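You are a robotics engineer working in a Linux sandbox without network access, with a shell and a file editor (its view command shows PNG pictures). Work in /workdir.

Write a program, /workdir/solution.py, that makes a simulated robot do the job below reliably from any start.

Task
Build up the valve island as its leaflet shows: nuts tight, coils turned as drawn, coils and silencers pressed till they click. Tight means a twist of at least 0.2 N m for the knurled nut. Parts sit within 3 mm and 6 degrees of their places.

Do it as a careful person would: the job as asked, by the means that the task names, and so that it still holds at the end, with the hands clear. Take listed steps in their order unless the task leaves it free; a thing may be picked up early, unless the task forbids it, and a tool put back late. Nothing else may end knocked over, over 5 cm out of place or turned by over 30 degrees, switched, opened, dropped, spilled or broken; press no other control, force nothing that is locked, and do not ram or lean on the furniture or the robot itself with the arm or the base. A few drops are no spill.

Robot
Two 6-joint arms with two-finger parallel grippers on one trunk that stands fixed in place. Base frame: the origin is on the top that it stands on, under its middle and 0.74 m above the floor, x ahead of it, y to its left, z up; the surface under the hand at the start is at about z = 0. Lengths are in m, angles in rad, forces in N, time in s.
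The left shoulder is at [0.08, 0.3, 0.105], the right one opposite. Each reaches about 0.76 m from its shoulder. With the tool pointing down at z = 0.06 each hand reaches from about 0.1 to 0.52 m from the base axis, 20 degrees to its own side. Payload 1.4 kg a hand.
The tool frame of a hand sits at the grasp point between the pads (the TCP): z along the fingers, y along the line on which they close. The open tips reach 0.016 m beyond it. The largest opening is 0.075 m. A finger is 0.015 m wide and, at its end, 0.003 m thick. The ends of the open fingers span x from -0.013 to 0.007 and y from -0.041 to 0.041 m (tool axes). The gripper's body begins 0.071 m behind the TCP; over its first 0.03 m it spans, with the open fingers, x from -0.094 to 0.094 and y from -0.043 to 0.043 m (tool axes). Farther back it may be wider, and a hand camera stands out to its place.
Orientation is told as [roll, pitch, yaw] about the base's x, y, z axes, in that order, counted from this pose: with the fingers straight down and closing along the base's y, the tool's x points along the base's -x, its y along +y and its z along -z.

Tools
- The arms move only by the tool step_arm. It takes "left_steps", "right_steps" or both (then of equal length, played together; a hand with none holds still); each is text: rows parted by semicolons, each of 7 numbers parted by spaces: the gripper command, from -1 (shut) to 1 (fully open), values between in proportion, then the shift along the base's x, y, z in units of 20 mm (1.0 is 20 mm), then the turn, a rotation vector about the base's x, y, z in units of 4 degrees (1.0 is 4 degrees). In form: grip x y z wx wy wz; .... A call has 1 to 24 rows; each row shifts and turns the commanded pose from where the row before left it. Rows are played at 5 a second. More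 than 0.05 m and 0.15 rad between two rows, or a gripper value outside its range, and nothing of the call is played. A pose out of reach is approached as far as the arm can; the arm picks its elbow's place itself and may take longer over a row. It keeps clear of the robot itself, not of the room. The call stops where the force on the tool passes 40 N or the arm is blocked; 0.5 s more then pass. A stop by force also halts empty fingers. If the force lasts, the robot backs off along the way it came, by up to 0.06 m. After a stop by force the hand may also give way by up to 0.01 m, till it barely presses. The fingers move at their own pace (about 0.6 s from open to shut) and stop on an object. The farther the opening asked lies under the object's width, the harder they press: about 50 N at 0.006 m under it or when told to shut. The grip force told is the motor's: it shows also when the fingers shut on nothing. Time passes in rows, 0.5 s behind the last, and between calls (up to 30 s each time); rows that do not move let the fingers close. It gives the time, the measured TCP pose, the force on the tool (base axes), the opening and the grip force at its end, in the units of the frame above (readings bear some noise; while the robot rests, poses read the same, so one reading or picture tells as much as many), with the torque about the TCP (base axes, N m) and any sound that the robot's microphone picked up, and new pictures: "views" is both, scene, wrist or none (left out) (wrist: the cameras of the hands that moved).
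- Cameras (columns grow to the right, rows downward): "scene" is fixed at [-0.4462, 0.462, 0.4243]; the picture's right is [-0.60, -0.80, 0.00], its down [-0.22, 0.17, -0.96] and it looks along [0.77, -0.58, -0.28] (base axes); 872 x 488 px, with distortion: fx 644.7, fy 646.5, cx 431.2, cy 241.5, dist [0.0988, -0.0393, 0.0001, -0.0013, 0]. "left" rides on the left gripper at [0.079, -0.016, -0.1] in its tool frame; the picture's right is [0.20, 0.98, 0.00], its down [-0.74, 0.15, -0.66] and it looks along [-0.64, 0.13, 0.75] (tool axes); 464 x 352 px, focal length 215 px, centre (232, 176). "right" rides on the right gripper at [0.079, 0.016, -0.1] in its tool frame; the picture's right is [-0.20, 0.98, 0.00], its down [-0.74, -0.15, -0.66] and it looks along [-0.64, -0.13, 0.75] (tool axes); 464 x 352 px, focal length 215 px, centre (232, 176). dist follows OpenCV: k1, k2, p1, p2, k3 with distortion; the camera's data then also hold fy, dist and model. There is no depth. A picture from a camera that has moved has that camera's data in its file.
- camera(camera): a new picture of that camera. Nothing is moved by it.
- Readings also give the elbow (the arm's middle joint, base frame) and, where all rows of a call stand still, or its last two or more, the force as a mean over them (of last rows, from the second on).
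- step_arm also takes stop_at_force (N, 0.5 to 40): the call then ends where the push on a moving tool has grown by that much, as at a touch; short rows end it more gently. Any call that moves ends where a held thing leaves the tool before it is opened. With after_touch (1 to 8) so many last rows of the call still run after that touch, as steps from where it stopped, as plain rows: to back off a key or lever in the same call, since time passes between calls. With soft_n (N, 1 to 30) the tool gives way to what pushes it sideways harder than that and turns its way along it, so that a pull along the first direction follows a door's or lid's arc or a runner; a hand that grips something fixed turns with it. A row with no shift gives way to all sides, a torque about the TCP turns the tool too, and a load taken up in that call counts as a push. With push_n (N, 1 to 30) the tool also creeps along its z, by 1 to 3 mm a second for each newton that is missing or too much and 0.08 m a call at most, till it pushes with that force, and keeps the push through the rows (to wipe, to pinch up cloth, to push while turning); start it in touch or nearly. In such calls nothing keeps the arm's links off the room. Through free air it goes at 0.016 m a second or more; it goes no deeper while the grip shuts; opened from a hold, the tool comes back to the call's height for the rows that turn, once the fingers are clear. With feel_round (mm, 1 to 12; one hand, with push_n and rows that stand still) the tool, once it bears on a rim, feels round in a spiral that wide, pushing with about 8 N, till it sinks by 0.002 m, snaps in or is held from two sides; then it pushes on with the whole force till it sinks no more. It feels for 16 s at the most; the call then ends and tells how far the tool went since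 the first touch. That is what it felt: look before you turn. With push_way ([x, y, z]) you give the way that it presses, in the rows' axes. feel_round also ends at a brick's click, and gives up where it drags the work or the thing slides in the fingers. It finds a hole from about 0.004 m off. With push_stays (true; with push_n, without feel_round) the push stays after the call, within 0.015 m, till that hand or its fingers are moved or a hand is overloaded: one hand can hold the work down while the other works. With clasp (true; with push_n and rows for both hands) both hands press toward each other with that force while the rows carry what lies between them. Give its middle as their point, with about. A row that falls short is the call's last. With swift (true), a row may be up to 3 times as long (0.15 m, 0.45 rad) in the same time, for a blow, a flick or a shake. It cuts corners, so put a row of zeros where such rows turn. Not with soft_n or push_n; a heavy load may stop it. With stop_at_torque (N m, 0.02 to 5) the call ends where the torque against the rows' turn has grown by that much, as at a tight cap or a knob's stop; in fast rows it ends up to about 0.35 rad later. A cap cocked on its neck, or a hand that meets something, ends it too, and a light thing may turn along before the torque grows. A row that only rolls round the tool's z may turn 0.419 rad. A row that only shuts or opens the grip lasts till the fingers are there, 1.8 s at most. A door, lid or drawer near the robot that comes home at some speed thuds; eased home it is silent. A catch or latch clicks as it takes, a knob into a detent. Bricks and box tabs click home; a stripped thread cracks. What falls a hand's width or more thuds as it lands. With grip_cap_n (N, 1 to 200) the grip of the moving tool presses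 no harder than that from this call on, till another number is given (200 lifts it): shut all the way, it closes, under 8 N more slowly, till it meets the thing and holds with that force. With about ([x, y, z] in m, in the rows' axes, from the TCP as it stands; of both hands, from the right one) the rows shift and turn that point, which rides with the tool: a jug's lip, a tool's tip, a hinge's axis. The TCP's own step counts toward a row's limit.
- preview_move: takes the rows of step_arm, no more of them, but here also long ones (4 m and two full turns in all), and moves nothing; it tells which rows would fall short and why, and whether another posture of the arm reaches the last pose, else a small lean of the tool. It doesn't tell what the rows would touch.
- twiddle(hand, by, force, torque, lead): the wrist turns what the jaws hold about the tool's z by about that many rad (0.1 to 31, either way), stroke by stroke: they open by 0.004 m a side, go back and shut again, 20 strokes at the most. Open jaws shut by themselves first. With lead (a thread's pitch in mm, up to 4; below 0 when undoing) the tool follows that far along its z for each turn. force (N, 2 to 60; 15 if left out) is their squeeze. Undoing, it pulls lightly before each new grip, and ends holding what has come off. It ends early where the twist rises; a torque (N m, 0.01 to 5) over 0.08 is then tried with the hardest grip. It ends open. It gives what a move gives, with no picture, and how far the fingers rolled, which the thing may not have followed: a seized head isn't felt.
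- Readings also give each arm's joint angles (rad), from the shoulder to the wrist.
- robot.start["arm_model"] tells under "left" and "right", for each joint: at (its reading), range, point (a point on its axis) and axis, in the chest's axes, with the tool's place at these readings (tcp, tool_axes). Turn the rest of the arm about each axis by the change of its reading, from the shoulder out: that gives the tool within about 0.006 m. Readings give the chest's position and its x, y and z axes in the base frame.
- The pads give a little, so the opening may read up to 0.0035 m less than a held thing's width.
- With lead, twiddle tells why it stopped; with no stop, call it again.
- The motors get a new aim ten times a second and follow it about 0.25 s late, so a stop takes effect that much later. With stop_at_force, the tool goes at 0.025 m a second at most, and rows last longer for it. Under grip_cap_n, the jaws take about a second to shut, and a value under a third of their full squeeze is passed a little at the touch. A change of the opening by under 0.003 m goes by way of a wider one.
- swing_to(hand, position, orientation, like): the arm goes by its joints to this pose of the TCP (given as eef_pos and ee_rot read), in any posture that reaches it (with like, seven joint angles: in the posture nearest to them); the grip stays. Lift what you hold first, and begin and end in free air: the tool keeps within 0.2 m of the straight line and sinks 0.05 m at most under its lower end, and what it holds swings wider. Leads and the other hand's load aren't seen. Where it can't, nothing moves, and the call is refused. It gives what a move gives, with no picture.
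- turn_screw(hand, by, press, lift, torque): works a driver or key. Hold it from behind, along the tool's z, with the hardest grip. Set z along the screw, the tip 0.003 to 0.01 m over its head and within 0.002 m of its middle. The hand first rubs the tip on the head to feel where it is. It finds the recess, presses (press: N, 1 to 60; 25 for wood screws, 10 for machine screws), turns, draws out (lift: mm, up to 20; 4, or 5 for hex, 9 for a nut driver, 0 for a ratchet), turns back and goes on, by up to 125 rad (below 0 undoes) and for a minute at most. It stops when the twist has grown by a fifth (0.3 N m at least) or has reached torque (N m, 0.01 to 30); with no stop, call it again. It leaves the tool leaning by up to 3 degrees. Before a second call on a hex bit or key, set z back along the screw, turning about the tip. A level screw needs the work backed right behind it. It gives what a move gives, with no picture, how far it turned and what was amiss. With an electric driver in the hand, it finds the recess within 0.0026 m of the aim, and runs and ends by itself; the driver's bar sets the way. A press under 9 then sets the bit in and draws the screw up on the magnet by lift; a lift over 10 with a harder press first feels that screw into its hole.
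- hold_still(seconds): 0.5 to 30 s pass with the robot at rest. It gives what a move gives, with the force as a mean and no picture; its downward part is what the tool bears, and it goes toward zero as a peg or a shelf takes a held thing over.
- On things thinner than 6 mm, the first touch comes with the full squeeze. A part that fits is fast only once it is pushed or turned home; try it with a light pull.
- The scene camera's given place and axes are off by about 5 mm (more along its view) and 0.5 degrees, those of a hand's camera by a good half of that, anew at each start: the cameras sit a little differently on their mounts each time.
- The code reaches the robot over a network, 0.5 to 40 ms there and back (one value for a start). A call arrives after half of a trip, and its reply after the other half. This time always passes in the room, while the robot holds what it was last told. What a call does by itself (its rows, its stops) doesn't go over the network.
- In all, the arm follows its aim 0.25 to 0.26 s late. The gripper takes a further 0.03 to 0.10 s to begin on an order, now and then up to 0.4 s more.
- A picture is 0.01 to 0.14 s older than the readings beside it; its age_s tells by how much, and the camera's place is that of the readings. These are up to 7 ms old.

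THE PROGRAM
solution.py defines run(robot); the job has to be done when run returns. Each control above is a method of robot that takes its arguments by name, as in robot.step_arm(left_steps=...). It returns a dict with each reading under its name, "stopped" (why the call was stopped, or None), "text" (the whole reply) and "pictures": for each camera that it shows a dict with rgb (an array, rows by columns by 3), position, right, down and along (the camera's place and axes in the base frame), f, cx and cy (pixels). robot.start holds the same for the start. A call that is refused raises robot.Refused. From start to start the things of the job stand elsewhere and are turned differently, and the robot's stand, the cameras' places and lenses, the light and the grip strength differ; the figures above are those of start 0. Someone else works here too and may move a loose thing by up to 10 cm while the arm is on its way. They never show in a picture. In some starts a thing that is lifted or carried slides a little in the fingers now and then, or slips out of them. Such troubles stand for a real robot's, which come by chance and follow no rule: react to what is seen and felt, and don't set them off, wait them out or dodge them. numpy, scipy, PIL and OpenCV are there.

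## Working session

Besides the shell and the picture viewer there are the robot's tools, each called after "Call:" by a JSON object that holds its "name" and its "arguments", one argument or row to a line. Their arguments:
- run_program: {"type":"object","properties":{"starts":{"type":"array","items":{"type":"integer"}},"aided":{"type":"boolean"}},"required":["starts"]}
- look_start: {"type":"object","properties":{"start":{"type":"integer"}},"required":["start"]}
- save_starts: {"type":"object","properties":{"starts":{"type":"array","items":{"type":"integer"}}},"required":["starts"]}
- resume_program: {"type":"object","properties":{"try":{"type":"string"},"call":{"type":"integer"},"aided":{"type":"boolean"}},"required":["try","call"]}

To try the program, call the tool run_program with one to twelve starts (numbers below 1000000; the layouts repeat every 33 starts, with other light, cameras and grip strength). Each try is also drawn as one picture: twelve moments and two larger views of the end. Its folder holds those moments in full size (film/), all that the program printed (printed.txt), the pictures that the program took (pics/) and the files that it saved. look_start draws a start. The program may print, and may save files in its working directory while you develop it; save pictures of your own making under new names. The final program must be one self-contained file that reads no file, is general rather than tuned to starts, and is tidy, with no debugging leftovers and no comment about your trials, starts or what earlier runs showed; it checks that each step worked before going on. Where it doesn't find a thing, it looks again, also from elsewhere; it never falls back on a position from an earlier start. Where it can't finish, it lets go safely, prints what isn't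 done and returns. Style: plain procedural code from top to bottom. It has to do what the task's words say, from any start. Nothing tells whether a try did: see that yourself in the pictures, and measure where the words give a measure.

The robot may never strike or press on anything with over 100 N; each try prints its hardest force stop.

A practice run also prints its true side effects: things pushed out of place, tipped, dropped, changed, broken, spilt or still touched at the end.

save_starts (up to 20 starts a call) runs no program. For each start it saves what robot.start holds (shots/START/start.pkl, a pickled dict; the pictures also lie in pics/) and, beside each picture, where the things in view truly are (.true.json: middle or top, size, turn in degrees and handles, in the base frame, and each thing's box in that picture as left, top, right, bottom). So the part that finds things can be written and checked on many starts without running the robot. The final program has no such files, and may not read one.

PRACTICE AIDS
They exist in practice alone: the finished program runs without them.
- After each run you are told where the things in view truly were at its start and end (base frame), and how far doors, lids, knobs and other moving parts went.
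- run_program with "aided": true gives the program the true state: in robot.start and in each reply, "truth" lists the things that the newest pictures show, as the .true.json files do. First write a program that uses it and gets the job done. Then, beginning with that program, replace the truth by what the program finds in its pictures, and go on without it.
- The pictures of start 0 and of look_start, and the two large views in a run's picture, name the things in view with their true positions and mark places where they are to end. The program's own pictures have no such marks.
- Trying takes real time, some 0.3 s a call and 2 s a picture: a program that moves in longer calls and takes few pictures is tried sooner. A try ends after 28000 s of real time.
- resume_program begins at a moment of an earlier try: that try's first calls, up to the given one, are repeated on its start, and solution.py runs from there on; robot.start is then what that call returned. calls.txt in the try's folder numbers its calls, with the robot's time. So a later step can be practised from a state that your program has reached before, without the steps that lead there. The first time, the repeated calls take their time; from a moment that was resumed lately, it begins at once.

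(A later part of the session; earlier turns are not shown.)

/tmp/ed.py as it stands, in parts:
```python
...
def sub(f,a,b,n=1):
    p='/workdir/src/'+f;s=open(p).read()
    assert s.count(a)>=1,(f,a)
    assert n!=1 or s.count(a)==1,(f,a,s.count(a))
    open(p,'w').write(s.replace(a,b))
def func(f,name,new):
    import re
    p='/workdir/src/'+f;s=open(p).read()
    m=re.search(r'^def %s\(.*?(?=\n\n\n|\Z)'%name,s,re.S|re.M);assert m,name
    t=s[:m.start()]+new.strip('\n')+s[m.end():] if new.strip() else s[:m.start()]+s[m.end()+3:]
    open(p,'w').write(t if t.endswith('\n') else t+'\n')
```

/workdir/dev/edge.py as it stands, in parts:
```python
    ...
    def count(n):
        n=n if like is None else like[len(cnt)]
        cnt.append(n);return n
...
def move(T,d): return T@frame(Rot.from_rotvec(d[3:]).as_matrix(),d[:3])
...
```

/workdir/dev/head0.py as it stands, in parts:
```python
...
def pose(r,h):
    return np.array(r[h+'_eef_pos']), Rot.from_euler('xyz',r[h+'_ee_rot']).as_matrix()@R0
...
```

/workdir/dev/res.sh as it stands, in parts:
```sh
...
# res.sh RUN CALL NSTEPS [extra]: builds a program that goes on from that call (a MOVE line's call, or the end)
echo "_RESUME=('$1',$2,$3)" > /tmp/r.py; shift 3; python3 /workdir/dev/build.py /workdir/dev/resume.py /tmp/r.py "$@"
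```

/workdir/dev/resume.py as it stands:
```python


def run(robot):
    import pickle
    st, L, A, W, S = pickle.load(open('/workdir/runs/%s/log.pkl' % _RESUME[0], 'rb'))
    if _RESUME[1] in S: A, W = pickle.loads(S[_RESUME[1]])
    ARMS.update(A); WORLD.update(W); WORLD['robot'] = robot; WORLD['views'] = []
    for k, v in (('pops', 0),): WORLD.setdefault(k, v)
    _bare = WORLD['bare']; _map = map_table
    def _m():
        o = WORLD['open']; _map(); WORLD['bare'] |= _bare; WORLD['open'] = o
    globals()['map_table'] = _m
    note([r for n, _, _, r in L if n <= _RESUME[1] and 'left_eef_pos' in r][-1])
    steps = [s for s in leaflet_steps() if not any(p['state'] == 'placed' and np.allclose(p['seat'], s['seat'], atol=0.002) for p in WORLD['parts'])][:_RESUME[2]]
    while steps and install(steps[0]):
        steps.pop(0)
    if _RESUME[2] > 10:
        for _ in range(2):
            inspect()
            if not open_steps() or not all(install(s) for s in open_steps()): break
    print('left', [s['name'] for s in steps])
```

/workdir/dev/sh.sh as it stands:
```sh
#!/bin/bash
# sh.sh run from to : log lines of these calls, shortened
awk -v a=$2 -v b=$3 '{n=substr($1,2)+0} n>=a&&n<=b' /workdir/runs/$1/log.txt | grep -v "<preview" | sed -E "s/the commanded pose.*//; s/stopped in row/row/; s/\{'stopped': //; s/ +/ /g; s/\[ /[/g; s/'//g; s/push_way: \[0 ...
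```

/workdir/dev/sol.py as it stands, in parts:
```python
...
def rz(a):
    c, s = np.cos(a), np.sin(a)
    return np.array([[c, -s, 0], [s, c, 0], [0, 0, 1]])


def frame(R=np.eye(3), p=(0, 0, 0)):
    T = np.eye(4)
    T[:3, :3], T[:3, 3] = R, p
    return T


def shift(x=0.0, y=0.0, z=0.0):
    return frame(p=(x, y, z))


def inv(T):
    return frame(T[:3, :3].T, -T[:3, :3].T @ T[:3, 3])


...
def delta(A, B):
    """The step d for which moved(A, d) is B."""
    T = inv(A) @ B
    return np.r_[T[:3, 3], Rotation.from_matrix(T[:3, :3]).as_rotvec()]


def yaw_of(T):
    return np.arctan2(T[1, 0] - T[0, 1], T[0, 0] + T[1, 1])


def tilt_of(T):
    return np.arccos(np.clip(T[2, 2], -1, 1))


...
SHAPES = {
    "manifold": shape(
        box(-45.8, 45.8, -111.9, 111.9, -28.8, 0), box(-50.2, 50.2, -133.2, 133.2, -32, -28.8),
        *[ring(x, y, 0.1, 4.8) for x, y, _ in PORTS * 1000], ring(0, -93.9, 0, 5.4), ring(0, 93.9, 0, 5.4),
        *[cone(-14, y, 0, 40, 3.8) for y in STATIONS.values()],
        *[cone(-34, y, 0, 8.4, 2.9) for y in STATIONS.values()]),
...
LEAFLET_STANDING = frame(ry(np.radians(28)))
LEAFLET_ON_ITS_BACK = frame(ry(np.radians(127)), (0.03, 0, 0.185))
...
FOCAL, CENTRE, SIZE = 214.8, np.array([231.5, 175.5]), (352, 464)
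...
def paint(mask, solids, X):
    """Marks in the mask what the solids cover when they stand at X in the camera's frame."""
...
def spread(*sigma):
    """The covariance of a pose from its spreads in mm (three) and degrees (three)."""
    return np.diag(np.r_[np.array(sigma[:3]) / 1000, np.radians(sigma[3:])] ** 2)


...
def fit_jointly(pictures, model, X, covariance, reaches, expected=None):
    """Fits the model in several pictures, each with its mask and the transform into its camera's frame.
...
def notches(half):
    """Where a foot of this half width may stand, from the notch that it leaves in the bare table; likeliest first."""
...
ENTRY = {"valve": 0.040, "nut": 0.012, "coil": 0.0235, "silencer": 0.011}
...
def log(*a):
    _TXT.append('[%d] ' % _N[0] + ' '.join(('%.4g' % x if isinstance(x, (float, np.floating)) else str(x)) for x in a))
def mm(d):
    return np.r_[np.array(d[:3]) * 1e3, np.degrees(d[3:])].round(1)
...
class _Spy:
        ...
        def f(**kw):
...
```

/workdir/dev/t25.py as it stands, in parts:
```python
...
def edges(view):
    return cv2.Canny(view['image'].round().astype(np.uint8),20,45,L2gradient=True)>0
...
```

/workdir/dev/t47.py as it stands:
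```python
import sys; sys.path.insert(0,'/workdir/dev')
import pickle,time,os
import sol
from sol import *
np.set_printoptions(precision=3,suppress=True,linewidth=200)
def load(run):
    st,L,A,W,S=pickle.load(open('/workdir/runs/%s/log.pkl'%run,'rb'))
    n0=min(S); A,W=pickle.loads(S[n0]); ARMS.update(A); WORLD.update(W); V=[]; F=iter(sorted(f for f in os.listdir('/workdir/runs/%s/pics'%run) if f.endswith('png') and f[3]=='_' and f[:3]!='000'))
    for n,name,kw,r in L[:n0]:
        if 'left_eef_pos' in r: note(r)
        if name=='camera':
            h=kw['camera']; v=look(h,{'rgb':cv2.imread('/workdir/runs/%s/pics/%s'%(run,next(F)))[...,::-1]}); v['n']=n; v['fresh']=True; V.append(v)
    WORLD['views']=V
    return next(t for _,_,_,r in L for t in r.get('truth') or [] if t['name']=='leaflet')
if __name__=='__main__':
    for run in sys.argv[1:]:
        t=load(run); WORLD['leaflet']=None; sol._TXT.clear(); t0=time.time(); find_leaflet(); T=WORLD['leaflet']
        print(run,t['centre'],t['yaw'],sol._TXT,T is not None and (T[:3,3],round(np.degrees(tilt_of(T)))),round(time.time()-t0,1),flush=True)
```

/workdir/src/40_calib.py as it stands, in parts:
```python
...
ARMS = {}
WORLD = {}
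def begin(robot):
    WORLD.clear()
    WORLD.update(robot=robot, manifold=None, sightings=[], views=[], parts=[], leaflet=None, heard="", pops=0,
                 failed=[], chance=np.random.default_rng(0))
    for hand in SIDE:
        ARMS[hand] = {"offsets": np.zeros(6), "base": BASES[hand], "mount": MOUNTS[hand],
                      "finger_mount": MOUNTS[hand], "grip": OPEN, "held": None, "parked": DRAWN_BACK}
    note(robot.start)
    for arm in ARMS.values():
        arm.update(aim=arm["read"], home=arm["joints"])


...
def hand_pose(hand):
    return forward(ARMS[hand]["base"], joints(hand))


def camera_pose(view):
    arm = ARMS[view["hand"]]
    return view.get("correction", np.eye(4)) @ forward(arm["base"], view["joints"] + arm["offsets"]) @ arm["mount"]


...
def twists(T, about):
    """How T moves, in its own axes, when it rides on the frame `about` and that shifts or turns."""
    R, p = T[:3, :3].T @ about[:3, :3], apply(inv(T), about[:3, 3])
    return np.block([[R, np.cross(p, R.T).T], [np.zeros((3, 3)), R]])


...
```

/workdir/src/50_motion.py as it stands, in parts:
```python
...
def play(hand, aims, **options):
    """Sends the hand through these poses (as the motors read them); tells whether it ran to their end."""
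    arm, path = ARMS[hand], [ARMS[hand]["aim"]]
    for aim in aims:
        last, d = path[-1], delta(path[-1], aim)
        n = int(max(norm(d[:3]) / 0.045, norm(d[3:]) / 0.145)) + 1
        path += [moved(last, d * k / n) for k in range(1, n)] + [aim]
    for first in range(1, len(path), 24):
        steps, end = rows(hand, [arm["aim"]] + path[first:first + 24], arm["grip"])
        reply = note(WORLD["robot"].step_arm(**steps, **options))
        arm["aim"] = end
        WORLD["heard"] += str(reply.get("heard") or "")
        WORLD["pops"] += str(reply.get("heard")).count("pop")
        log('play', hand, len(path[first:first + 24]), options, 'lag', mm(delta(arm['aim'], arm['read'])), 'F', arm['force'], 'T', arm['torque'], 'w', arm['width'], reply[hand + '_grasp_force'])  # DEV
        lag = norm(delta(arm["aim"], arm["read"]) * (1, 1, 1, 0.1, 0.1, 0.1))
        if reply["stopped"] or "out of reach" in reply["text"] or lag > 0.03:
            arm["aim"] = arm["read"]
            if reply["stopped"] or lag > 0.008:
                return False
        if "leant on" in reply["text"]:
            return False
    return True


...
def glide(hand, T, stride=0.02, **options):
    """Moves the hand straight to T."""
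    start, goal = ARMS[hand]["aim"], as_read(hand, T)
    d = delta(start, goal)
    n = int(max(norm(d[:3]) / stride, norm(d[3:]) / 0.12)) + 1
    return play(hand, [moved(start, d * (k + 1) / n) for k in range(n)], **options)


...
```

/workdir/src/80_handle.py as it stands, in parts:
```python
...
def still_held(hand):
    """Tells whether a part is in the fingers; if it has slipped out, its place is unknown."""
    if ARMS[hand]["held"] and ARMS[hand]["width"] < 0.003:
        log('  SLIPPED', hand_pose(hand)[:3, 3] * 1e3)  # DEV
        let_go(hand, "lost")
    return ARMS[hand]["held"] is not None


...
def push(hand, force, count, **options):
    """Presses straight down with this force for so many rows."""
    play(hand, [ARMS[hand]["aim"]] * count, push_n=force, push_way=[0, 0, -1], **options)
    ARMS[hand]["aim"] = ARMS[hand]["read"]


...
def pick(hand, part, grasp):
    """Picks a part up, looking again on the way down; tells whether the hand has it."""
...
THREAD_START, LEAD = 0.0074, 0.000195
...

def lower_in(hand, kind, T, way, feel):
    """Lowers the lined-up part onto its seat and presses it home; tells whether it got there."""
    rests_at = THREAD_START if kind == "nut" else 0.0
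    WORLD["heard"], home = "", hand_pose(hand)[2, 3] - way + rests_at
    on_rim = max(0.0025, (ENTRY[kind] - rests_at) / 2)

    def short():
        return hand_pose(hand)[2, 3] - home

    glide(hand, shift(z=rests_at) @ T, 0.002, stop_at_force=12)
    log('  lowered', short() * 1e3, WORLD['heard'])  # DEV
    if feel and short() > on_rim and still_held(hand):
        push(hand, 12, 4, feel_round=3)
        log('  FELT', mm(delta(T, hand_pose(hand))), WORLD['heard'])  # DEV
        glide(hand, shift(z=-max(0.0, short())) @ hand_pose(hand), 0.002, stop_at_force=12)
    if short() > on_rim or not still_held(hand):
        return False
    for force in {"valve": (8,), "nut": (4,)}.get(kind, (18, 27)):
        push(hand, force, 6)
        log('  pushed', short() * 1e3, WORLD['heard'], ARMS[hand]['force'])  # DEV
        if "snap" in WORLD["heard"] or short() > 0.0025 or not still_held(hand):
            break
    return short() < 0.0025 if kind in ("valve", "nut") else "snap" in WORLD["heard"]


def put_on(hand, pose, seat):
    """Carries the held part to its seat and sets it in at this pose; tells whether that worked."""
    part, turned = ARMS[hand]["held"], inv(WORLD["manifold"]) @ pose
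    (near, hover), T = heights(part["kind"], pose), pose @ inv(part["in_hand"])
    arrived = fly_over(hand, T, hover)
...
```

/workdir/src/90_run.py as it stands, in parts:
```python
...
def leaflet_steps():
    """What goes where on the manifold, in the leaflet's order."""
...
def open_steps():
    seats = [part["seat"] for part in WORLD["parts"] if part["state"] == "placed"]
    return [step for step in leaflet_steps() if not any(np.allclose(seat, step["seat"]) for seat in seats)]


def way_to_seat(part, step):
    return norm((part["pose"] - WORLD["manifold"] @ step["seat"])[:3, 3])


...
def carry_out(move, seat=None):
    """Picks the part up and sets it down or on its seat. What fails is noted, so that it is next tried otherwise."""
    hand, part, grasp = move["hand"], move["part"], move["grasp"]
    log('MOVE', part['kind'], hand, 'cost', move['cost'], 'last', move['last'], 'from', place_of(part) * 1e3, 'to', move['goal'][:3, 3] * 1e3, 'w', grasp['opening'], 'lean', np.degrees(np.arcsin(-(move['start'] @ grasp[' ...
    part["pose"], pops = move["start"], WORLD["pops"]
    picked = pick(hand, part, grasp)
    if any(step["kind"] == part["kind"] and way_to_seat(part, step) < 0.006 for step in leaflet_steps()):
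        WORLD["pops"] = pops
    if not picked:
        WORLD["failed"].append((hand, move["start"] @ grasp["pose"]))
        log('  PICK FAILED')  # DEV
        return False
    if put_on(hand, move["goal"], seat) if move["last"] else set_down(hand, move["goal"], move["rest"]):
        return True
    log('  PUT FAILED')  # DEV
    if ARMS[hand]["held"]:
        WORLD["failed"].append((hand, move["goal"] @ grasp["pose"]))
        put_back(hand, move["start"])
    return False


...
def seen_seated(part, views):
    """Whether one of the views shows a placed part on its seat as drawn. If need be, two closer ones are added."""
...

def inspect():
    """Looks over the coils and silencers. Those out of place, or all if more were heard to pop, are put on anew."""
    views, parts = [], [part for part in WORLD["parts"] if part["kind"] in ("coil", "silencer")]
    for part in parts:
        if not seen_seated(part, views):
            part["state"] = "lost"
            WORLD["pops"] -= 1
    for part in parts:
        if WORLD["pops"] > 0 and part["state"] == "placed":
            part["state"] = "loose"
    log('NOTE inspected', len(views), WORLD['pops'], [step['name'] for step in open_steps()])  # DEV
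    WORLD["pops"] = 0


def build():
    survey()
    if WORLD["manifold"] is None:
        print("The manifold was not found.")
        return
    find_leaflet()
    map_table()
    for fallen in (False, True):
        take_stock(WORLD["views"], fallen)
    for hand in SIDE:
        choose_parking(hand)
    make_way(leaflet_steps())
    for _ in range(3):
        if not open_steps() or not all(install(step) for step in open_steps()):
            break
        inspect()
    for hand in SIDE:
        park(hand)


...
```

```bash
cd /workdir; W=170 dev/sh.sh 036_start105 90 94; W=170 dev/sh.sh 036_start105 689 696 | grep -v "island\|held"; echo; W=170 dev/sh.sh 036_start105 711 720| grep -v "island"; W=170 dev/sh.sh 036_start105 732 737| grep -v "island"; echo;  W=170 dev/sh.sh 036_start105 912 914 | grep MOVE; W=170 dev/sh.sh 036_start105 946 953| grep -v "island"; echo; W=170 dev/sh.sh 036_start138 718 734| grep -v "island\|again"
```

```text
[91] play right 8 {} lag [-0.8 -0.3 -1.6 -0.1 0. -0.4] F [0.8 2.1 1.6] T [-0.01 0. -0.05] w 0.075 0.1
[93] play right 9 {} lag [-1.1 1.5 0.4 0.6 0.3 0.2] F [0. 0.8 -0.2] T [-0.04 0.01 0.02] w 0.075 0
[689] play left 2 {} lag [-7.1 1. -3.4 0.4 1.5 -0.2] F [-4.3 0.4 -2.3] T [0.01 -0.05 0.01] w 0.0345 0.2
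[690] OFF SEAT silencer [-0. -0. -0.3 0.1 -0.1 -0. ] 0.5918 58
[690] CHECK True
[690] MOVE silencer left cost 9.957 last True from [524.69 -69.09 21.58] to [339.57 60.38 21.01] w 0.028 lean 40
[691] play left 1 {} lag [-3.5 -0.6 -1.6 0.2 0.4 -0.1] F [0.1 0. -1.1] T [-0.05 -0.01 0. ] w 0.0345 0
[691] lifted 0.015 0.002334 0.01693
[692] play left 24 {} lag [-0.2 -1.3 0. -0.2 0.3 0.1] F [-1. 1.9 1.4] T [-0.06 0.07 -0.01] w 0.0285 0
[693] play left 2 {} lag [-0.1 -1.2 0.9 -0.4 0.3 -0. ] F [-3.9 6.6 -0.7] T [-0.07 -0.02 -0.08] w 0.0285 0
[694] again silencer [6.9 0.3 -2.6 -0.1 0. -0.1] score 0.6235 seen 1
[695] play left 6 {stop_at_force: 18} lag [0.8 1. -1.7 -0.2 0.3 -0.1] F [4.4 -6.9 1.1] T [0.04 0.01 -0.02] w 0.0285 0.1
[696] again silencer [0.1 -1.9 -2.5 0.1 -0. -0. ] score 0.6596 seen 0.9495

[711] play left 1 {stop_at_force: 18} lag [-0.6 0.7 -0.4 -0.3 -0.2 0.1] F [-0.3 1.6 0.6] T [-0.04 0.01 0. ] w 0.0175 51.9
[712] held [-0. -0. -0. 0. 0.1 0. ] 0.4932 36
[712] error [-0.7 0.6 13.2 -0.1 0.1 0. ] lag [0.5 -0.2 0.2 0.2 0.2 -0.1]
[713] play left 1 {stop_at_force: 18} lag [-0.4 0.9 -0.4 -0.3 -0.1 0.2] F [0.1 0.3 0.6] T [0. 0.02 0.01] w 0.0175 52
[714] held [0. 0. 0. 0. -0.2 -0. ] 0.4795 35
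[714] error [-0.3 0.4 12.7 -0.1 -0.1 0. ] lag [0.5 -0.4 0.3 0.3 0.2 -0.1]
[715] play left 7 {stop_at_force: 12} lag [-0.3 1.1 0.2 -0.2 -0.1 0.4] F [1.1 -0.6 0.1] T [0.03 -0.01 0. ] w 0.0175 51.6
[715] lowered 0.2705 
[716] play left 6 {push_n: 18, } lag [4.2 -0.9 -8.1 0.7 3.6 -0.5] F [-12.7 -4.5 15.9] T [-0.08 0.2 0.01] w 0.0175 51.9
[716] pushed -8.87 [-12.7 -4.5 15.9]
[717] play left 6 {push_n: 27, } lag [-0.1 -1.2 -2.7 0.7 3.2 -0.5] F [-23.3 -6.8 25.2] T [-0.16 0.19 -0.05] w 0.0175 51.7
[717] pushed -10.64 [-23.3 -6.8 25.2]
[718] held [-3.2 -0.1 -1.2 -0. -3.6 0. ] 0.6296 51
[718] STALL [-5. 0.9 -3.6 -0. 4.4 -2.1] [-8.32 -1.66 12.1 ]
[719] play left 4 {} lag [16.2 -1.1 -13.5 -1. -4.3 0.9] F [-1.9 -1.2 2. ] T [0.04 -0.15 0. ] w 0.0175 51.6
[720] play left 1 {} lag [13.2 -1.3 -7.1 -0.7 -3.7 0.3] F [0.6 -0.9 -0.6] T [-0.01 -0.04 -0.02] w 0.0175 52.2
[732] play left 7 {stop_at_force: 12} lag [-0.3 -0.7 -1.2 -0.1 -0.4 0. ] F [-0.5 0. 3.5] T [0.02 0.08 0.05] w 0.0175 52.1
[732] lowered 4.678 
[733] play left 6 {push_n: 18, } lag [7.3 -3.1 -11.9 1.1 3.1 -0.1] F [-12. -1. 17.3] T [-0.29 0.28 0.02] w 0.0175 51.8
[733] pushed -8.313 [-12. -1. 17.3]
[734] play left 6 {push_n: 27, } lag [0.6 -1.1 -1.5 0.4 2. 0.6] F [-22.3 -3.4 27.1] T [-0.69 0.63 0. ] w 0.0175 51.8
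[734] pushed -9.643 [-22.3 -3.4 27.1]
[735] held [-0.2 0. -0.2 -0.1 -0.9 -0. ] 0.5976 49
[735] STALL [-6. 1.1 -2. 1. 6.8 -1.2] [-7.47 -1.51 10.92]
[736] <step_arm> {heard: snap}
[736] play left 4 {} lag [17. -1.7 -12.7 -1.2 -4.3 -0.1] F [1. -3. 0.3] T [0.02 -0.1 0.02] w 0.0175 52.1
[737] <step_arm> {heard: pop}
[737] play left 1 {} lag [14.3 -1.3 -8. -0.7 -4.1 0. ] F [2.9 0.2 -0.8] T [-0.07 -0.01 -0.01] w 0.0175 52

[946] held [-0. 0. 0. 0.2 0.1 -0. ] 0.7288 43
[946] error [0.2 0.7 13.1 0.1 0. 0. ] lag [0.6 -1.1 1.9 -0.2 -0.5 -0.1]
[947] play left 7 {stop_at_force: 12} lag [0.7 0.6 -1.5 0.1 0.1 0.1] F [2.7 -0.6 0.4] T [-0.01 0.07 0. ] w 0.0145 52.3
[947] lowered 0.8518 
[948] <step_arm> {heard: snap}
[948] play left 6 {push_n: 18, } lag [-1.5 1.9 -6.9 -0.1 -0.8 0.4] F [-0.7 -0.3 16.6] T [0.14 0.42 0.02] w 0.0145 52.2
[948] pushed -5.286 snap [-0.7 -0.3 16.6]
[949] <step_arm> row 1 (left hand): the force on the tool passed its limit at 40 N (the readings are from after the stop); 
[949] play left 1 {} lag [-1.7 0.4 -3.2 0. 0.2 -0.4] F [2.8 -0.8 4.3] T [-0.01 0.08 -0.06] w 0.0345 0.1
[950] play left 4 {} lag [-0.7 -0.1 -2.2 -0.1 -0.2 -0. ] F [6.2 -3. 0.6] T [0.05 -0.01 -0.02] w 0.0343 0.1
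[951] play left 2 {} lag [0.1 -0.3 0.3 0. -0.1 -0.2] F [-6.1 3.5 -2.8] T [-0.05 -0.02 0.01] w 0.0343 0.1
[952] OFF SEAT silencer [0. 0. 0.1 -0.5 0.2 0. ] 0.7416 66
[952] CHECK True
[952] MOVE silencer left cost 4.606 last True from [339.57 60.38 42.96] to [339.57 60.38 21.01] w 0.034 lean 7.5
[953] play left 24 {} lag [0.4 0.1 -0.4 0. 0.5 0.5] F [3.4 -2.6 1.3] T [0.08 -0.01 0.03] w 0.0343 0.1

[719] play left 1 {stop_at_force: 18} lag [-0.8 0.3 -0.6 0.4 0.3 0. ] F [5.5 -2.9 0.4] T [0.01 0.01 -0.05] w 0.0296 0.1
[721] play left 1 {grip_cap_n: 200} lag [0.1 -0.5 0.3 -0. 0.4 0. ] F [-1.2 0.1 -0.1] T [-0.01 -0.03 0.03] w 0.0133 52.2
[722] play left 4 {} lag [0.8 -0.9 0.1 -0.2 -0.3 -0.1] F [-5.7 3. -2.3] T [0. -0.01 -0.03] w 0.0133 51.3
[723] play left 3 {} lag [-1.8 1.7 1.1 0.8 0.8 0.5] F [5.6 -3. 1.2] T [0.04 0.06 0.03] w 0.0133 52
[724] play left 24 {} lag [1.1 -0.5 -0.3 0.1 -0.4 0.1] F [3.3 -1.5 4.5] T [0.04 0.08 0.02] w 0.0133 51.5
[725] play left 24 {} lag [0.3 -0. -1.6 0.1 -0.2 -0.3] F [0.8 0.2 -1.8] T [0. 0.01 -0.04] w 0.0133 52.3
[726] play left 3 {} lag [1.1 1.5 -1.9 0.4 -0.2 -0.4] F [0.9 -3.4 0.4] T [-0.01 0.04 -0.04] w 0.0133 52.3
[727] held [-1.2 0. -0.9 -0. 0.7 0. ] 0.2533 19
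[728] play left 8 {stop_at_force: 14} lag [0.9 -1.6 1.4 -0.3 -0.3 -0.2] F [-0.3 -0.1 1.7] T [0.06 0.01 0.06] w 0.0133 51.9
[729] play left 5 {stop_at_force: 14} lag [0.7 -4.5 2.1 -0.8 -0.4 -0. ] F [-0.6 0.9 3.8] T [0.13 0.02 -0.03] w 0.0133 52.4
[730] play left 6 {push_n: 4, } lag [1.2 -5.5 1.1 -1.4 -0.5 0.1] F [-0.4 0.4 4.2] T [0.05 -0.01 -0.05] w 0.0133 52.4
[730] down False [2.4 -6.1 2.7 -1.3 -0.7 0.1] [-0.4 0.4 4.2]
[731] play left 1 {} lag [-0.6 4. -1.9 0.8 0.4 -0. ] F [-0.3 -1.1 -0.4] T [-0.04 -0.03 -0.02] w 0.03 0
[732] play left 3 {} lag [-1.6 5.6 -4. 0.8 0.1 -0.1] F [-0.9 0.6 0.3] T [-0.03 -0.02 -0.01] w 0.03 0.1
[733] play left 3 {} lag [-0.6 1.9 -1.9 0.3 0.1 -0.1] F [0.5 1.1 -0.5] T [0. -0.02 -0.01] w 0.03 0.1
[733] PUT FAILED
[734] play left 24 {} lag [0.4 0.3 0.1 0.2 0.2 0.3] F [1.6 -0.6 2.6] T [0.05 0.05 0.04] w 0.03 0
```

```bash
cd /workdir/dev; cat > t48.py <<'E'
from t47 import *
for run in sys.argv[1:]:
    t=load(run); print(WORLD['leaflet'][:3,3],np.degrees([tilt_of(WORLD['leaflet']),yaw_of(WORLD['leaflet'])]))
    pictures=[(v['image'],v['mask'],inv(camera_pose(v))) for v in WORLD['views']]; out=[]
    for half,lean in ((0.21, LEAFLET_STANDING), (0.15, LEAFLET_ON_ITS_BACK)):
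        lever=twists(lean,np.eye(4)); cov=lever@spread(10,10,1,0.2,0.2,3)@lever.T
        for foot in notches(half)[:4]:
            fs=[fit_jointly(pictures,SHAPES['leaflet'],foot@frame(rz(a),(0,y,0))@lean,cov,(10,6,4,3)) for y in (0,-.03,.03) for a in (0,-.07,.07)]
            print(half,foot[:2,3],round(np.degrees(yaw_of(foot))),np.array([f['count']/(f['points']+500) for f in fs]).round(2),max(fs,key=lambda f:f['count']/(f['points']+500))['pose'][:3,3])
E
OMP_NUM_THREADS=1 timeout 550 python3 t48.py 036_start105 036_start138; cd ..; for r in runs/02[5-8]_* runs/03[346]_*; do echo -n "$(( $(grep -h "heard" $r/log.txt | grep step_arm | grep -o snap | wc -l) - $(grep -h "heard" $r/log.txt | grep step_arm | grep -o pop | wc -l) ))$(grep -q 'is built' $r/printed.txt || echo x) "; done; grep -h -o "'heard': '[^']*'" runs/0[23]*/log.txt | sort | uniq -c
```

```text
[ 0.331 -0.432 -0.001] [ 28.124 -89.129]
0.21 [ 0.32 -0.43] -85 [0.28 0.29 0.26 0.28 0.29 0.11 0.28 0.29 0.25] [ 0.347 -0.432 -0.001]
0.21 [0.52 0.11] -93 [0.16 0.13 0.17 0.16 0.14 0.17 0.14 0.13 0.14] [0.491 0.113 0.002]
0.21 [ 0.68 -0.12] -101 [0.28 0.23 0.23 0.26 0.21 0.17 0.26 0.18 0.26] [ 0.685 -0.127 -0.005]
0.21 [ 0.57 -0.1 ] -100 [0.17 0.21 0.17 0.16 0.2  0.15 0.2  0.21 0.17] [ 0.593 -0.108 -0.004]
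0.15 [0.45 0.11] -86 [0.09 0.11 0.1  0.1  0.11 0.08 0.11 0.1  0.09] [0.45  0.08  0.184]
0.15 [ 0.62 -0.11] -100 [0.26 0.21 0.21 0.2  0.18 0.16 0.31 0.18 0.25] [ 0.663 -0.151  0.187]
0.15 [ 0.67 -0.12] -98 [0.3  0.28 0.24 0.3  0.27 0.21 0.25 0.28 0.24] [ 0.675 -0.151  0.187]
[ 0.68  -0.133  0.189] [127.105 -94.955]
0.21 [ 0.4  -0.43] -90 [0.26 0.26 0.25 0.26 0.27 0.27 0.25 0.25 0.25] [ 0.365 -0.432 -0.003]
0.21 [ 0.32 -0.43] -87 [0.27 0.27 0.25 0.28 0.29 0.27 0.26 0.26 0.26] [ 0.285 -0.433 -0.003]
0.21 [0.36 0.12] -92 [0.15 0.15 0.16 0.14 0.14 0.15 0.17 0.15 0.16] [0.393 0.117 0.005]
0.21 [ 0.66 -0.11] -97 [0.27 0.28 0.2  0.24 0.27 0.16 0.27 0.26 0.19] [ 0.664 -0.12   0.   ]
0.15 [-0.13 -0.19] -130 [0.   0.   0.   0.   0.   0.   0.   0.   0.02] [-0.106 -0.239  0.185]
0.15 [ 0.69 -0.11] -95 [0.33 0.32 0.3  0.29 0.35 0.3  0.28 0.3  0.29] [ 0.666 -0.148  0.189]
0.15 [0.42 0.12] -94 [0.07 0.07 0.07 0.07 0.06 0.07 0.07 0.07 0.07] [0.45  0.087 0.186]
0.15 [ 0.34 -0.43] -90 [0.05 0.04 0.04 0.04 0.04 0.04 0.07 0.03 0.06] [ 0.372 -0.464  0.184]
0x 0x 2x 5 5 5 5 5 5 5 0x 5 5 5 5 5 5 5 5 5 5 5 5 5 5 5 5 5 4x 5 5 5 5 5 5 5 5 5 5 5      18 'heard': 'pop'
      1 'heard': 'pop, pop'
    276 'heard': 'snap'
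      5 'heard': 'thud'
```

```bash
cd /workdir/dev; cat > t48.py <<'E'
from t47 import *
def paper(T):
    L=[np.zeros(1)]
    for v in WORLD['views']:
        X=inv(camera_pose(v))@T
        if inv(X)[0,3]<0: L.append(v['light'][paint(np.zeros(SIZE,np.uint8),SHAPES['leaflet']['solids'],X)>v['mask']])
    return np.median(np.concatenate(L))
for run in sys.argv[1:]:
    t=load(run); o=[]
    for half,lean in ((0.21, LEAFLET_STANDING), (0.15, LEAFLET_ON_ITS_BACK)):
        o+=['|']+['(%.2f %.2f) %.2f'%(*foot[:2,3],paper(foot@lean)) for foot in notches(half)[:3]]
    print(run,*o,flush=True)
E
OMP_NUM_THREADS=1 timeout 550 python3 t48.py 036_start105 036_start138 034_start72 027_start6 020_start6 033_start{74,81,82,70,73} 034_start{69,76,66,80}
```

```text
036_start105 | (0.32 -0.43) 0.78 (0.52 0.11) 1.15 (0.68 -0.12) 1.17 | (0.45 0.11) 1.04 (0.62 -0.11) 0.97 (0.67 -0.12) 1.44
036_start138 | (0.40 -0.43) 0.86 (0.32 -0.43) 0.84 (0.36 0.12) 1.04 | (-0.13 -0.19) 0.00 (0.69 -0.11) 1.46 (0.42 0.12) 1.05
034_start72 | (0.42 -0.43) 0.90 (0.36 0.12) 1.05 (0.52 0.11) 1.13 | (0.45 0.12) 1.06 (0.68 -0.12) 1.49 (0.41 -0.43) 0.00
027_start6 | (0.67 -0.12) 1.18 (0.44 -0.42) 0.86 (0.49 -0.42) 0.93 | (0.68 -0.12) 1.43 (0.44 -0.42) 0.00 (0.45 0.12) 1.05
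020_start6 | (0.67 -0.12) 1.17 (0.74 -0.13) 1.25 (0.43 -0.43) 0.88 | (0.68 -0.12) 1.47 (0.45 0.11) 1.05 (-0.02 -0.27) 0.00
033_start74 | (0.49 0.34) 1.63 (0.76 -0.17) 0.88 (0.24 0.36) 1.07 | (0.48 0.28) 1.01 (0.24 0.26) 1.04 (0.51 0.44) 0.84
033_start81 | (0.52 -0.08) 1.57 (0.76 -0.50) 0.94 (0.25 -0.04) 1.08 | (0.53 -0.14) 0.00 (0.50 0.00) 0.00 (0.25 -0.14) 1.08
033_start82 | (0.51 0.30) 1.67 (0.76 -0.10) 0.87 (0.52 0.36) 1.63 | (0.50 0.24) 0.73 (0.24 0.26) 1.03 (0.53 0.42) 0.68
033_start70 | (0.47 -0.04) 1.57 | (0.46 0.02) 0.00 (0.46 -0.13) 0.95 (0.03 0.25) 0.99
033_start73 | (0.46 0.29) 1.60 | (0.45 0.23) 0.77 (0.19 0.21) 1.01 (0.41 0.19) 1.49
034_start69 | (0.48 0.23) 1.57 (0.75 -0.22) 0.86 (0.26 0.25) 1.06 | (0.47 0.30) 0.00 (0.49 0.16) 0.00 (0.25 0.19) 1.06
034_start76 | (0.52 -0.12) 1.60 (0.76 -0.50) 0.94 (0.25 -0.20) 1.04 | (0.53 -0.05) 0.00 (0.51 -0.19) 0.88 (0.25 -0.14) 1.03
034_start66 | (0.51 -0.18) 1.57 (0.25 -0.04) 1.06 | (0.52 -0.24) 0.00 (0.49 -0.10) 0.92 (0.24 -0.13) 1.05
034_start80 | (0.46 0.01) 1.54 (0.26 0.11) 1.10 | (0.47 -0.07) 1.08 (0.46 0.07) 0.00 (0.02 -0.25) 0.95
```

```bash
cd /workdir/dev; cat > e1.py <<'E'
from ed import *
func('65_find.py','find_leaflet','''def whiteness(pose):
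    """How much lighter than the table the views are where they would show the leaflet's face at this pose."""
    seen = [np.zeros(1)]
    for view in WORLD["views"]:
        X = inv(camera_pose(view)) @ pose
        if inv(X)[0, 3] < 0:
            seen.append(view["light"][paint(np.zeros(SIZE, np.uint8), SHAPES["leaflet"]["solids"], X) > view["mask"]])
    return np.median(np.concatenate(seen))


def find_leaflet():
    """Finds the leaflet's board, which stands or lies on its back, from its foot's notch and then from its edges."""
    pictures, best = [(view["image"], view["mask"], inv(camera_pose(view))) for view in WORLD["views"]], 0.35
    for half, lean in ((0.21, LEAFLET_STANDING), (0.15, LEAFLET_ON_ITS_BACK)):
        lever = twists(lean, np.eye(4))
        for foot, turn, aside in itertools.product(notches(half)[:3], (0, -0.07, 0.07), (0, -0.03, 0.03)):
            found = fit_jointly(pictures, SHAPES["leaflet"], foot @ frame(rz(turn), (0, aside, 0)) @ lean,
                                lever @ spread(10, 10, 1, 0.2, 0.2, 3) @ lever.T, (10, 6, 4, 3))
            merit = whiteness(found["pose"]) * found["count"] / (found["points"] + 500)
            if merit > best:
                best, WORLD["leaflet"] = merit, found["pose"]
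    log('leaflet', best)  # DEV
''')
sub('40_calib.py','pops=0','clicked=0')
sub('50_motion.py','''        WORLD["heard"] += str(reply.get("heard") or "")
        WORLD["pops"] += str(reply.get("heard")).count("pop")''','''        sounds = str(reply.get("heard") or "")
        WORLD["heard"] += sounds
        WORLD["clicked"] += sounds.count("snap") - sounds.count("pop")''')
sub('90_run.py','''    part["pose"], pops = move["start"], WORLD["pops"]
    picked = pick(hand, part, grasp)
    if any(step["kind"] == part["kind"] and way_to_seat(part, step) < 0.006 for step in leaflet_steps()):
        WORLD["pops"] = pops
    if not picked:''','''    part["pose"] = move["start"]
    if not pick(hand, part, grasp):''')
func('90_run.py','inspect','''def inspect():
    """Looks over the coils and silencers. Those out of place, or all if more were heard to pop, are put on anew."""
    views, parts = [], [part for part in WORLD["parts"] if part["kind"] in ("coil", "silencer")]
    for part in parts:
        if not seen_seated(part, views):
            part["state"] = "lost"
    seated = [part for part in parts if part["state"] == "placed"]
    if WORLD["clicked"] < len(seated):
        for part in seated:
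            part["state"] = "loose"
    log('NOTE inspected', len(views), WORLD['clicked'], [step['name'] for step in open_steps()])  # DEV
''')
sub('50_motion.py','''        WORLD["heard"] += sounds
''','')
sub('40_calib.py',' heard="",','')
func('80_handle.py','lower_in','''def lower_in(hand, kind, T, way, feel):
    """Lowers the lined-up part onto its seat, presses it home and eases off; tells whether it got there."""
    rests_at = THREAD_START if kind == "nut" else 0.0
    clicked, home = WORLD["clicked"], hand_pose(hand)[2, 3] - way + rests_at
    on_rim = max(0.0025, (ENTRY[kind] - rests_at) / 2)

    def short():
        return hand_pose(hand)[2, 3] - home

    glide(hand, shift(z=rests_at) @ T, 0.002, stop_at_force=12)
    log('  lowered', short() * 1e3, WORLD['clicked'])  # DEV
    if feel and short() > on_rim and still_held(hand):
        push(hand, 12, 4, feel_round=3)
        log('  FELT', mm(delta(T, hand_pose(hand))), WORLD['clicked'])  # DEV
        glide(hand, shift(z=-max(0.0, short())) @ hand_pose(hand), 0.002, stop_at_force=12)
    if WORLD["clicked"] <= clicked and short() > on_rim or not still_held(hand):
        return False
    if kind in ("valve", "nut"):
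        push(hand, 8 if kind == "valve" else 4, 6)
        return still_held(hand) and short() < 0.0025
    for force in (18, 27):
        push(hand, force, 6)
        log('  pushed', short() * 1e3, WORLD['clicked'], ARMS[hand]['force'])  # DEV
        if WORLD["clicked"] > clicked or short() > 0.0025 or not still_held(hand):
            break
    push(hand, 5, 6)
    log('  eased', short() * 1e3, WORLD['clicked'], ARMS[hand]['force'])  # DEV
    return still_held(hand) and WORLD["clicked"] > clicked
''')
E
python3 e1.py; grep -n "heard" ../src/*.py | cut -c1-140; sed -n 13,18p ../src/40_calib.py; python3 - <<'E'
s=open('resume.py').read()
s=s.replace("(('pops', 0),)","(('clicked', sum(p['state'] == 'placed' and p['kind'] in ('coil', 'silencer') for p in WORLD['parts'])),)")
open('resume.py','w').write(s)
E
python3 build.py;  OMP_NUM_THREADS=1 timeout 500 python3 t47.py 036_start105 036_start138 034_start72 027_start6 020_start6 034_start66 033_start81 033_start82| cut -c1-200; cd ..; dev/res.sh 036_start105 690 11
```

```text
../src/50_motion.py:189:        sounds = str(reply.get("heard") or "")
../src/90_run.py:118:    """Looks over the coils and silencers. Those out of place, or all if more were heard to pop, are put on anew."""
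def begin(robot):
    WORLD.clear()
    WORLD.update(robot=robot, manifold=None, sightings=[], views=[], parts=[], leaflet=None, clicked=0,
                 failed=[], chance=np.random.default_rng(0))
    for hand in SIDE:
        ARMS[hand] = {"offsets": np.zeros(6), "base": BASES[hand], "mount": MOUNTS[hand],
036_start105 [0.645, -0.267, 0.076] 168.0 ['[0] leaflet 0.4473'] (array([ 0.663, -0.151,  0.187]), 127) 9.4
036_start138 [0.645, -0.267, 0.076] 168.0 ['[0] leaflet 0.5054'] (array([ 0.666, -0.148,  0.189]), 129) 10.6
034_start72 [0.645, -0.267, 0.076] 168.0 ['[0] leaflet 0.5117'] (array([ 0.695, -0.155,  0.189]), 128) 13.1
027_start6 [0.645, -0.267, 0.076] 168.0 ['[0] leaflet 0.4794'] (array([ 0.663, -0.15 ,  0.187]), 128) 10.6
020_start6 [0.645, -0.267, 0.076] 168.0 ['[0] leaflet 0.5658'] (array([ 0.663, -0.15 ,  0.188]), 128) 10.8
034_start66 [0.599, -0.16, 0.133] -81.0 ['[0] leaflet 0.6355'] (array([ 0.51 , -0.173,  0.002]), 29) 9.7
033_start81 [0.61, -0.056, 0.133] -80.0 ['[0] leaflet 0.651'] (array([ 0.517, -0.076,  0.003]), 29) 12.9
033_start82 [0.609, 0.292, 0.133] -100.0 ['[0] leaflet 0.9233'] (array([0.518, 0.308, 0.004]), 29) 10.9
```

Call:
{"name": "resume_program", "arguments": {
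  "try": "036_start105",
  "call": 690,
  "aided": true
}}

```text
start 105: the program ran to its end; ended at 1326 s after 33 calls; force stops 0; side effects: none; picture: runs/037_start105/film.png
truly, at the start (base frame, m): blue valve middle [0.557, 0.264, 0.026], turned 59.0 degrees; yellow valve middle [0.694, 0.212, 0.026], turned 63.0 degrees; red valve middle [0.385, 0.187, 0.026], turned -92.0 degrees; knurled nut middle [0.272, -0.036, 0.008], turned 67.0 degrees; solenoid coil middle [0.115, -0.009, 0.013], turned -41.0 degrees; knurled nut middle [0.473, 0.197, 0.008], turned -52.0 degrees; solenoid coil middle [0.26, 0.111, 0.013], turned -21.0 degrees; knurled nut middle [0.302, 0.176, 0.008], turned 160.0 degrees; solenoid coil middle [0.241, 0.041, 0.013], turned 142.0 degrees; silencer middle [0.574, -0.034, 0.022], turned -147.0 degrees; silencer middle [0.514, -0.066, 0.022], turned 125.0 degrees; leaflet middle [0.645, -0.267, 0.076], turned 168.0 degrees; silencer stand middle [0.655, -0.015, 0.009], turned 180.0 degrees
truly, at the end (base frame, m): blue valve middle [0.48, 0.06, 0.058], turned -180.0 degrees; yellow valve middle [0.43, 0.06, 0.058], turned 180.0 degrees; red valve middle [0.38, 0.06, 0.058], turned 180.0 degrees; knurled nut middle [0.43, 0.074, 0.068], turned -37.0 degrees; solenoid coil middle [0.43, 0.024, 0.073], turned 179.0 degrees; knurled nut middle [0.38, 0.074, 0.068], turned -83.0 degrees; solenoid coil middle [0.38, 0.024, 0.073], turned 180.0 degrees; knurled nut middle [0.48, 0.074, 0.068], turned 117.0 degrees; solenoid coil middle [0.48, 0.024, 0.073], turned -180.0 degrees; silencer middle [0.524, 0.06, 0.043], turned 128.0 degrees; silencer middle [0.336, 0.06, 0.043], turned 130.0 degrees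; silencer stand middle [0.655, -0.015, 0.009], turned 180.0 degrees; leaflet middle [0.656, -0.29, 0.076], turned 173.0 degrees
left []
```

```bash
cd /workdir; W=170 dev/sh.sh 037_start105 22 33 | grep -v "island\|held"
```

```text
[22] play left 6 {push_n: 18, } lag [5.2 -1.5 -9.1 0.8 3.4 -0.5] F [-12.3 -2.5 14.7] T [-0.06 0.19 0.03] w 0.0175 52.5
[22] pushed -9.552 4 [-12.3 -2.5 14.7]
[23] play left 6 {push_n: 27, } lag [0.5 -1.3 -2.2 0.5 2.7 -0.2] F [-23.1 -6. 25.7] T [-0.23 0.19 -0.01] w 0.0175 51.7
[23] pushed -11.39 4 [-23.1 -6. 25.7]
[24] <step_arm> {heard: snap}
[24] play left 6 {push_n: 5, } lag [-1.5 1.8 2.5 -0.5 -2.9 0.3] F [-10.2 -4. 8.5] T [0.08 -0.2 0. ] w 0.0175 52.1
[24] eased -8.686 5 [-10.2 -4. 8.5]
[25] play left 1 {} lag [-0.7 -1.8 0.1 -0.4 -0.1 0.1] F [-7.2 0.2 8.7] T [-0.11 -0.09 -0.07] w 0.0285 0.1
[26] play left 4 {} lag [7. -1.5 -6.7 -0.7 -2.8 0.2] F [0.3 -0.6 -0.8] T [-0.04 -0.03 0.03] w 0.0285 0
[27] play left 2 {} lag [4.4 -0.3 -3.6 -0.4 -1.6 0.1] F [0.2 -0.2 -1.6] T [-0.03 0.03 -0.05] w 0.0285 0.1
[28] OFF SEAT silencer [0. 0. 0.2 -0. 0.2 -0. ] 0.6146 59
[28] CHECK True
[29] play left 1 {} lag [1.3 0.4 -0.1 -0.1 -0.5 -0. ] F [-0.4 0.1 -1.7] T [0.02 -0.01 -0.01] w 0.0285 0.1
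[29] lifted 0.015 0.006 0.01181
[30] play left 22 {} lag [-0.4 -0. 0.4 -0.1 -0. -0.1] F [-1.8 1.8 -0.2] T [-0.01 -0.03 0. ] w 0.075 0.1
[31] OFF SEAT coil [0.1 -0.1 0.4 0.3 0.5 -0. ] 0.879 138
[31] OFF SEAT coil [-0.1 -0.1 0.4 0.6 -0.7 -0.8] 0.8475 100
[31] OFF SEAT coil [-0.2 0.1 0.1 0.3 -0.2 -0.3] 0.9079 138
[31] OFF SEAT silencer [0. 0. 0. 0. 0. 0.] 0 0
[32] play left 17 {} lag [-0.1 0.3 -1.1 0. 0.1 0.3] F [-1.9 0.2 0.1] T [0.03 -0.02 0.05] w 0.075 0
[33] OFF SEAT silencer [0.1 -0. 0.6 0.1 0.4 -0. ] 0.8 60
[33] OFF SEAT silencer [0. -0.1 1.4 0.6 0.2 -0. ] 0.8039 41
[33] NOTE inspected 2 5 []
[33] real s 50.31 cpu 18.52
```

```bash
cd /workdir; grep -h "heard" runs/0[23]*/log.txt | grep -v step_arm | cut -c1-120 | head -5; cd dev; cat > e1.py <<'E'
from ed import *
sub('90_run.py','''    if WORLD["clicked"] < len(seated):
''','''    if WORLD["clicked"] < len(seated):
        WORLD["clicked"] = len(seated)
''')
sub('80_handle.py','push(hand, 5, 6)','push(hand, 4, 8)')
E
python3 e1.py; python3 build.py final; awk 'length>120' ../solution.py; python3 build.py
```

```text
(no output)
```

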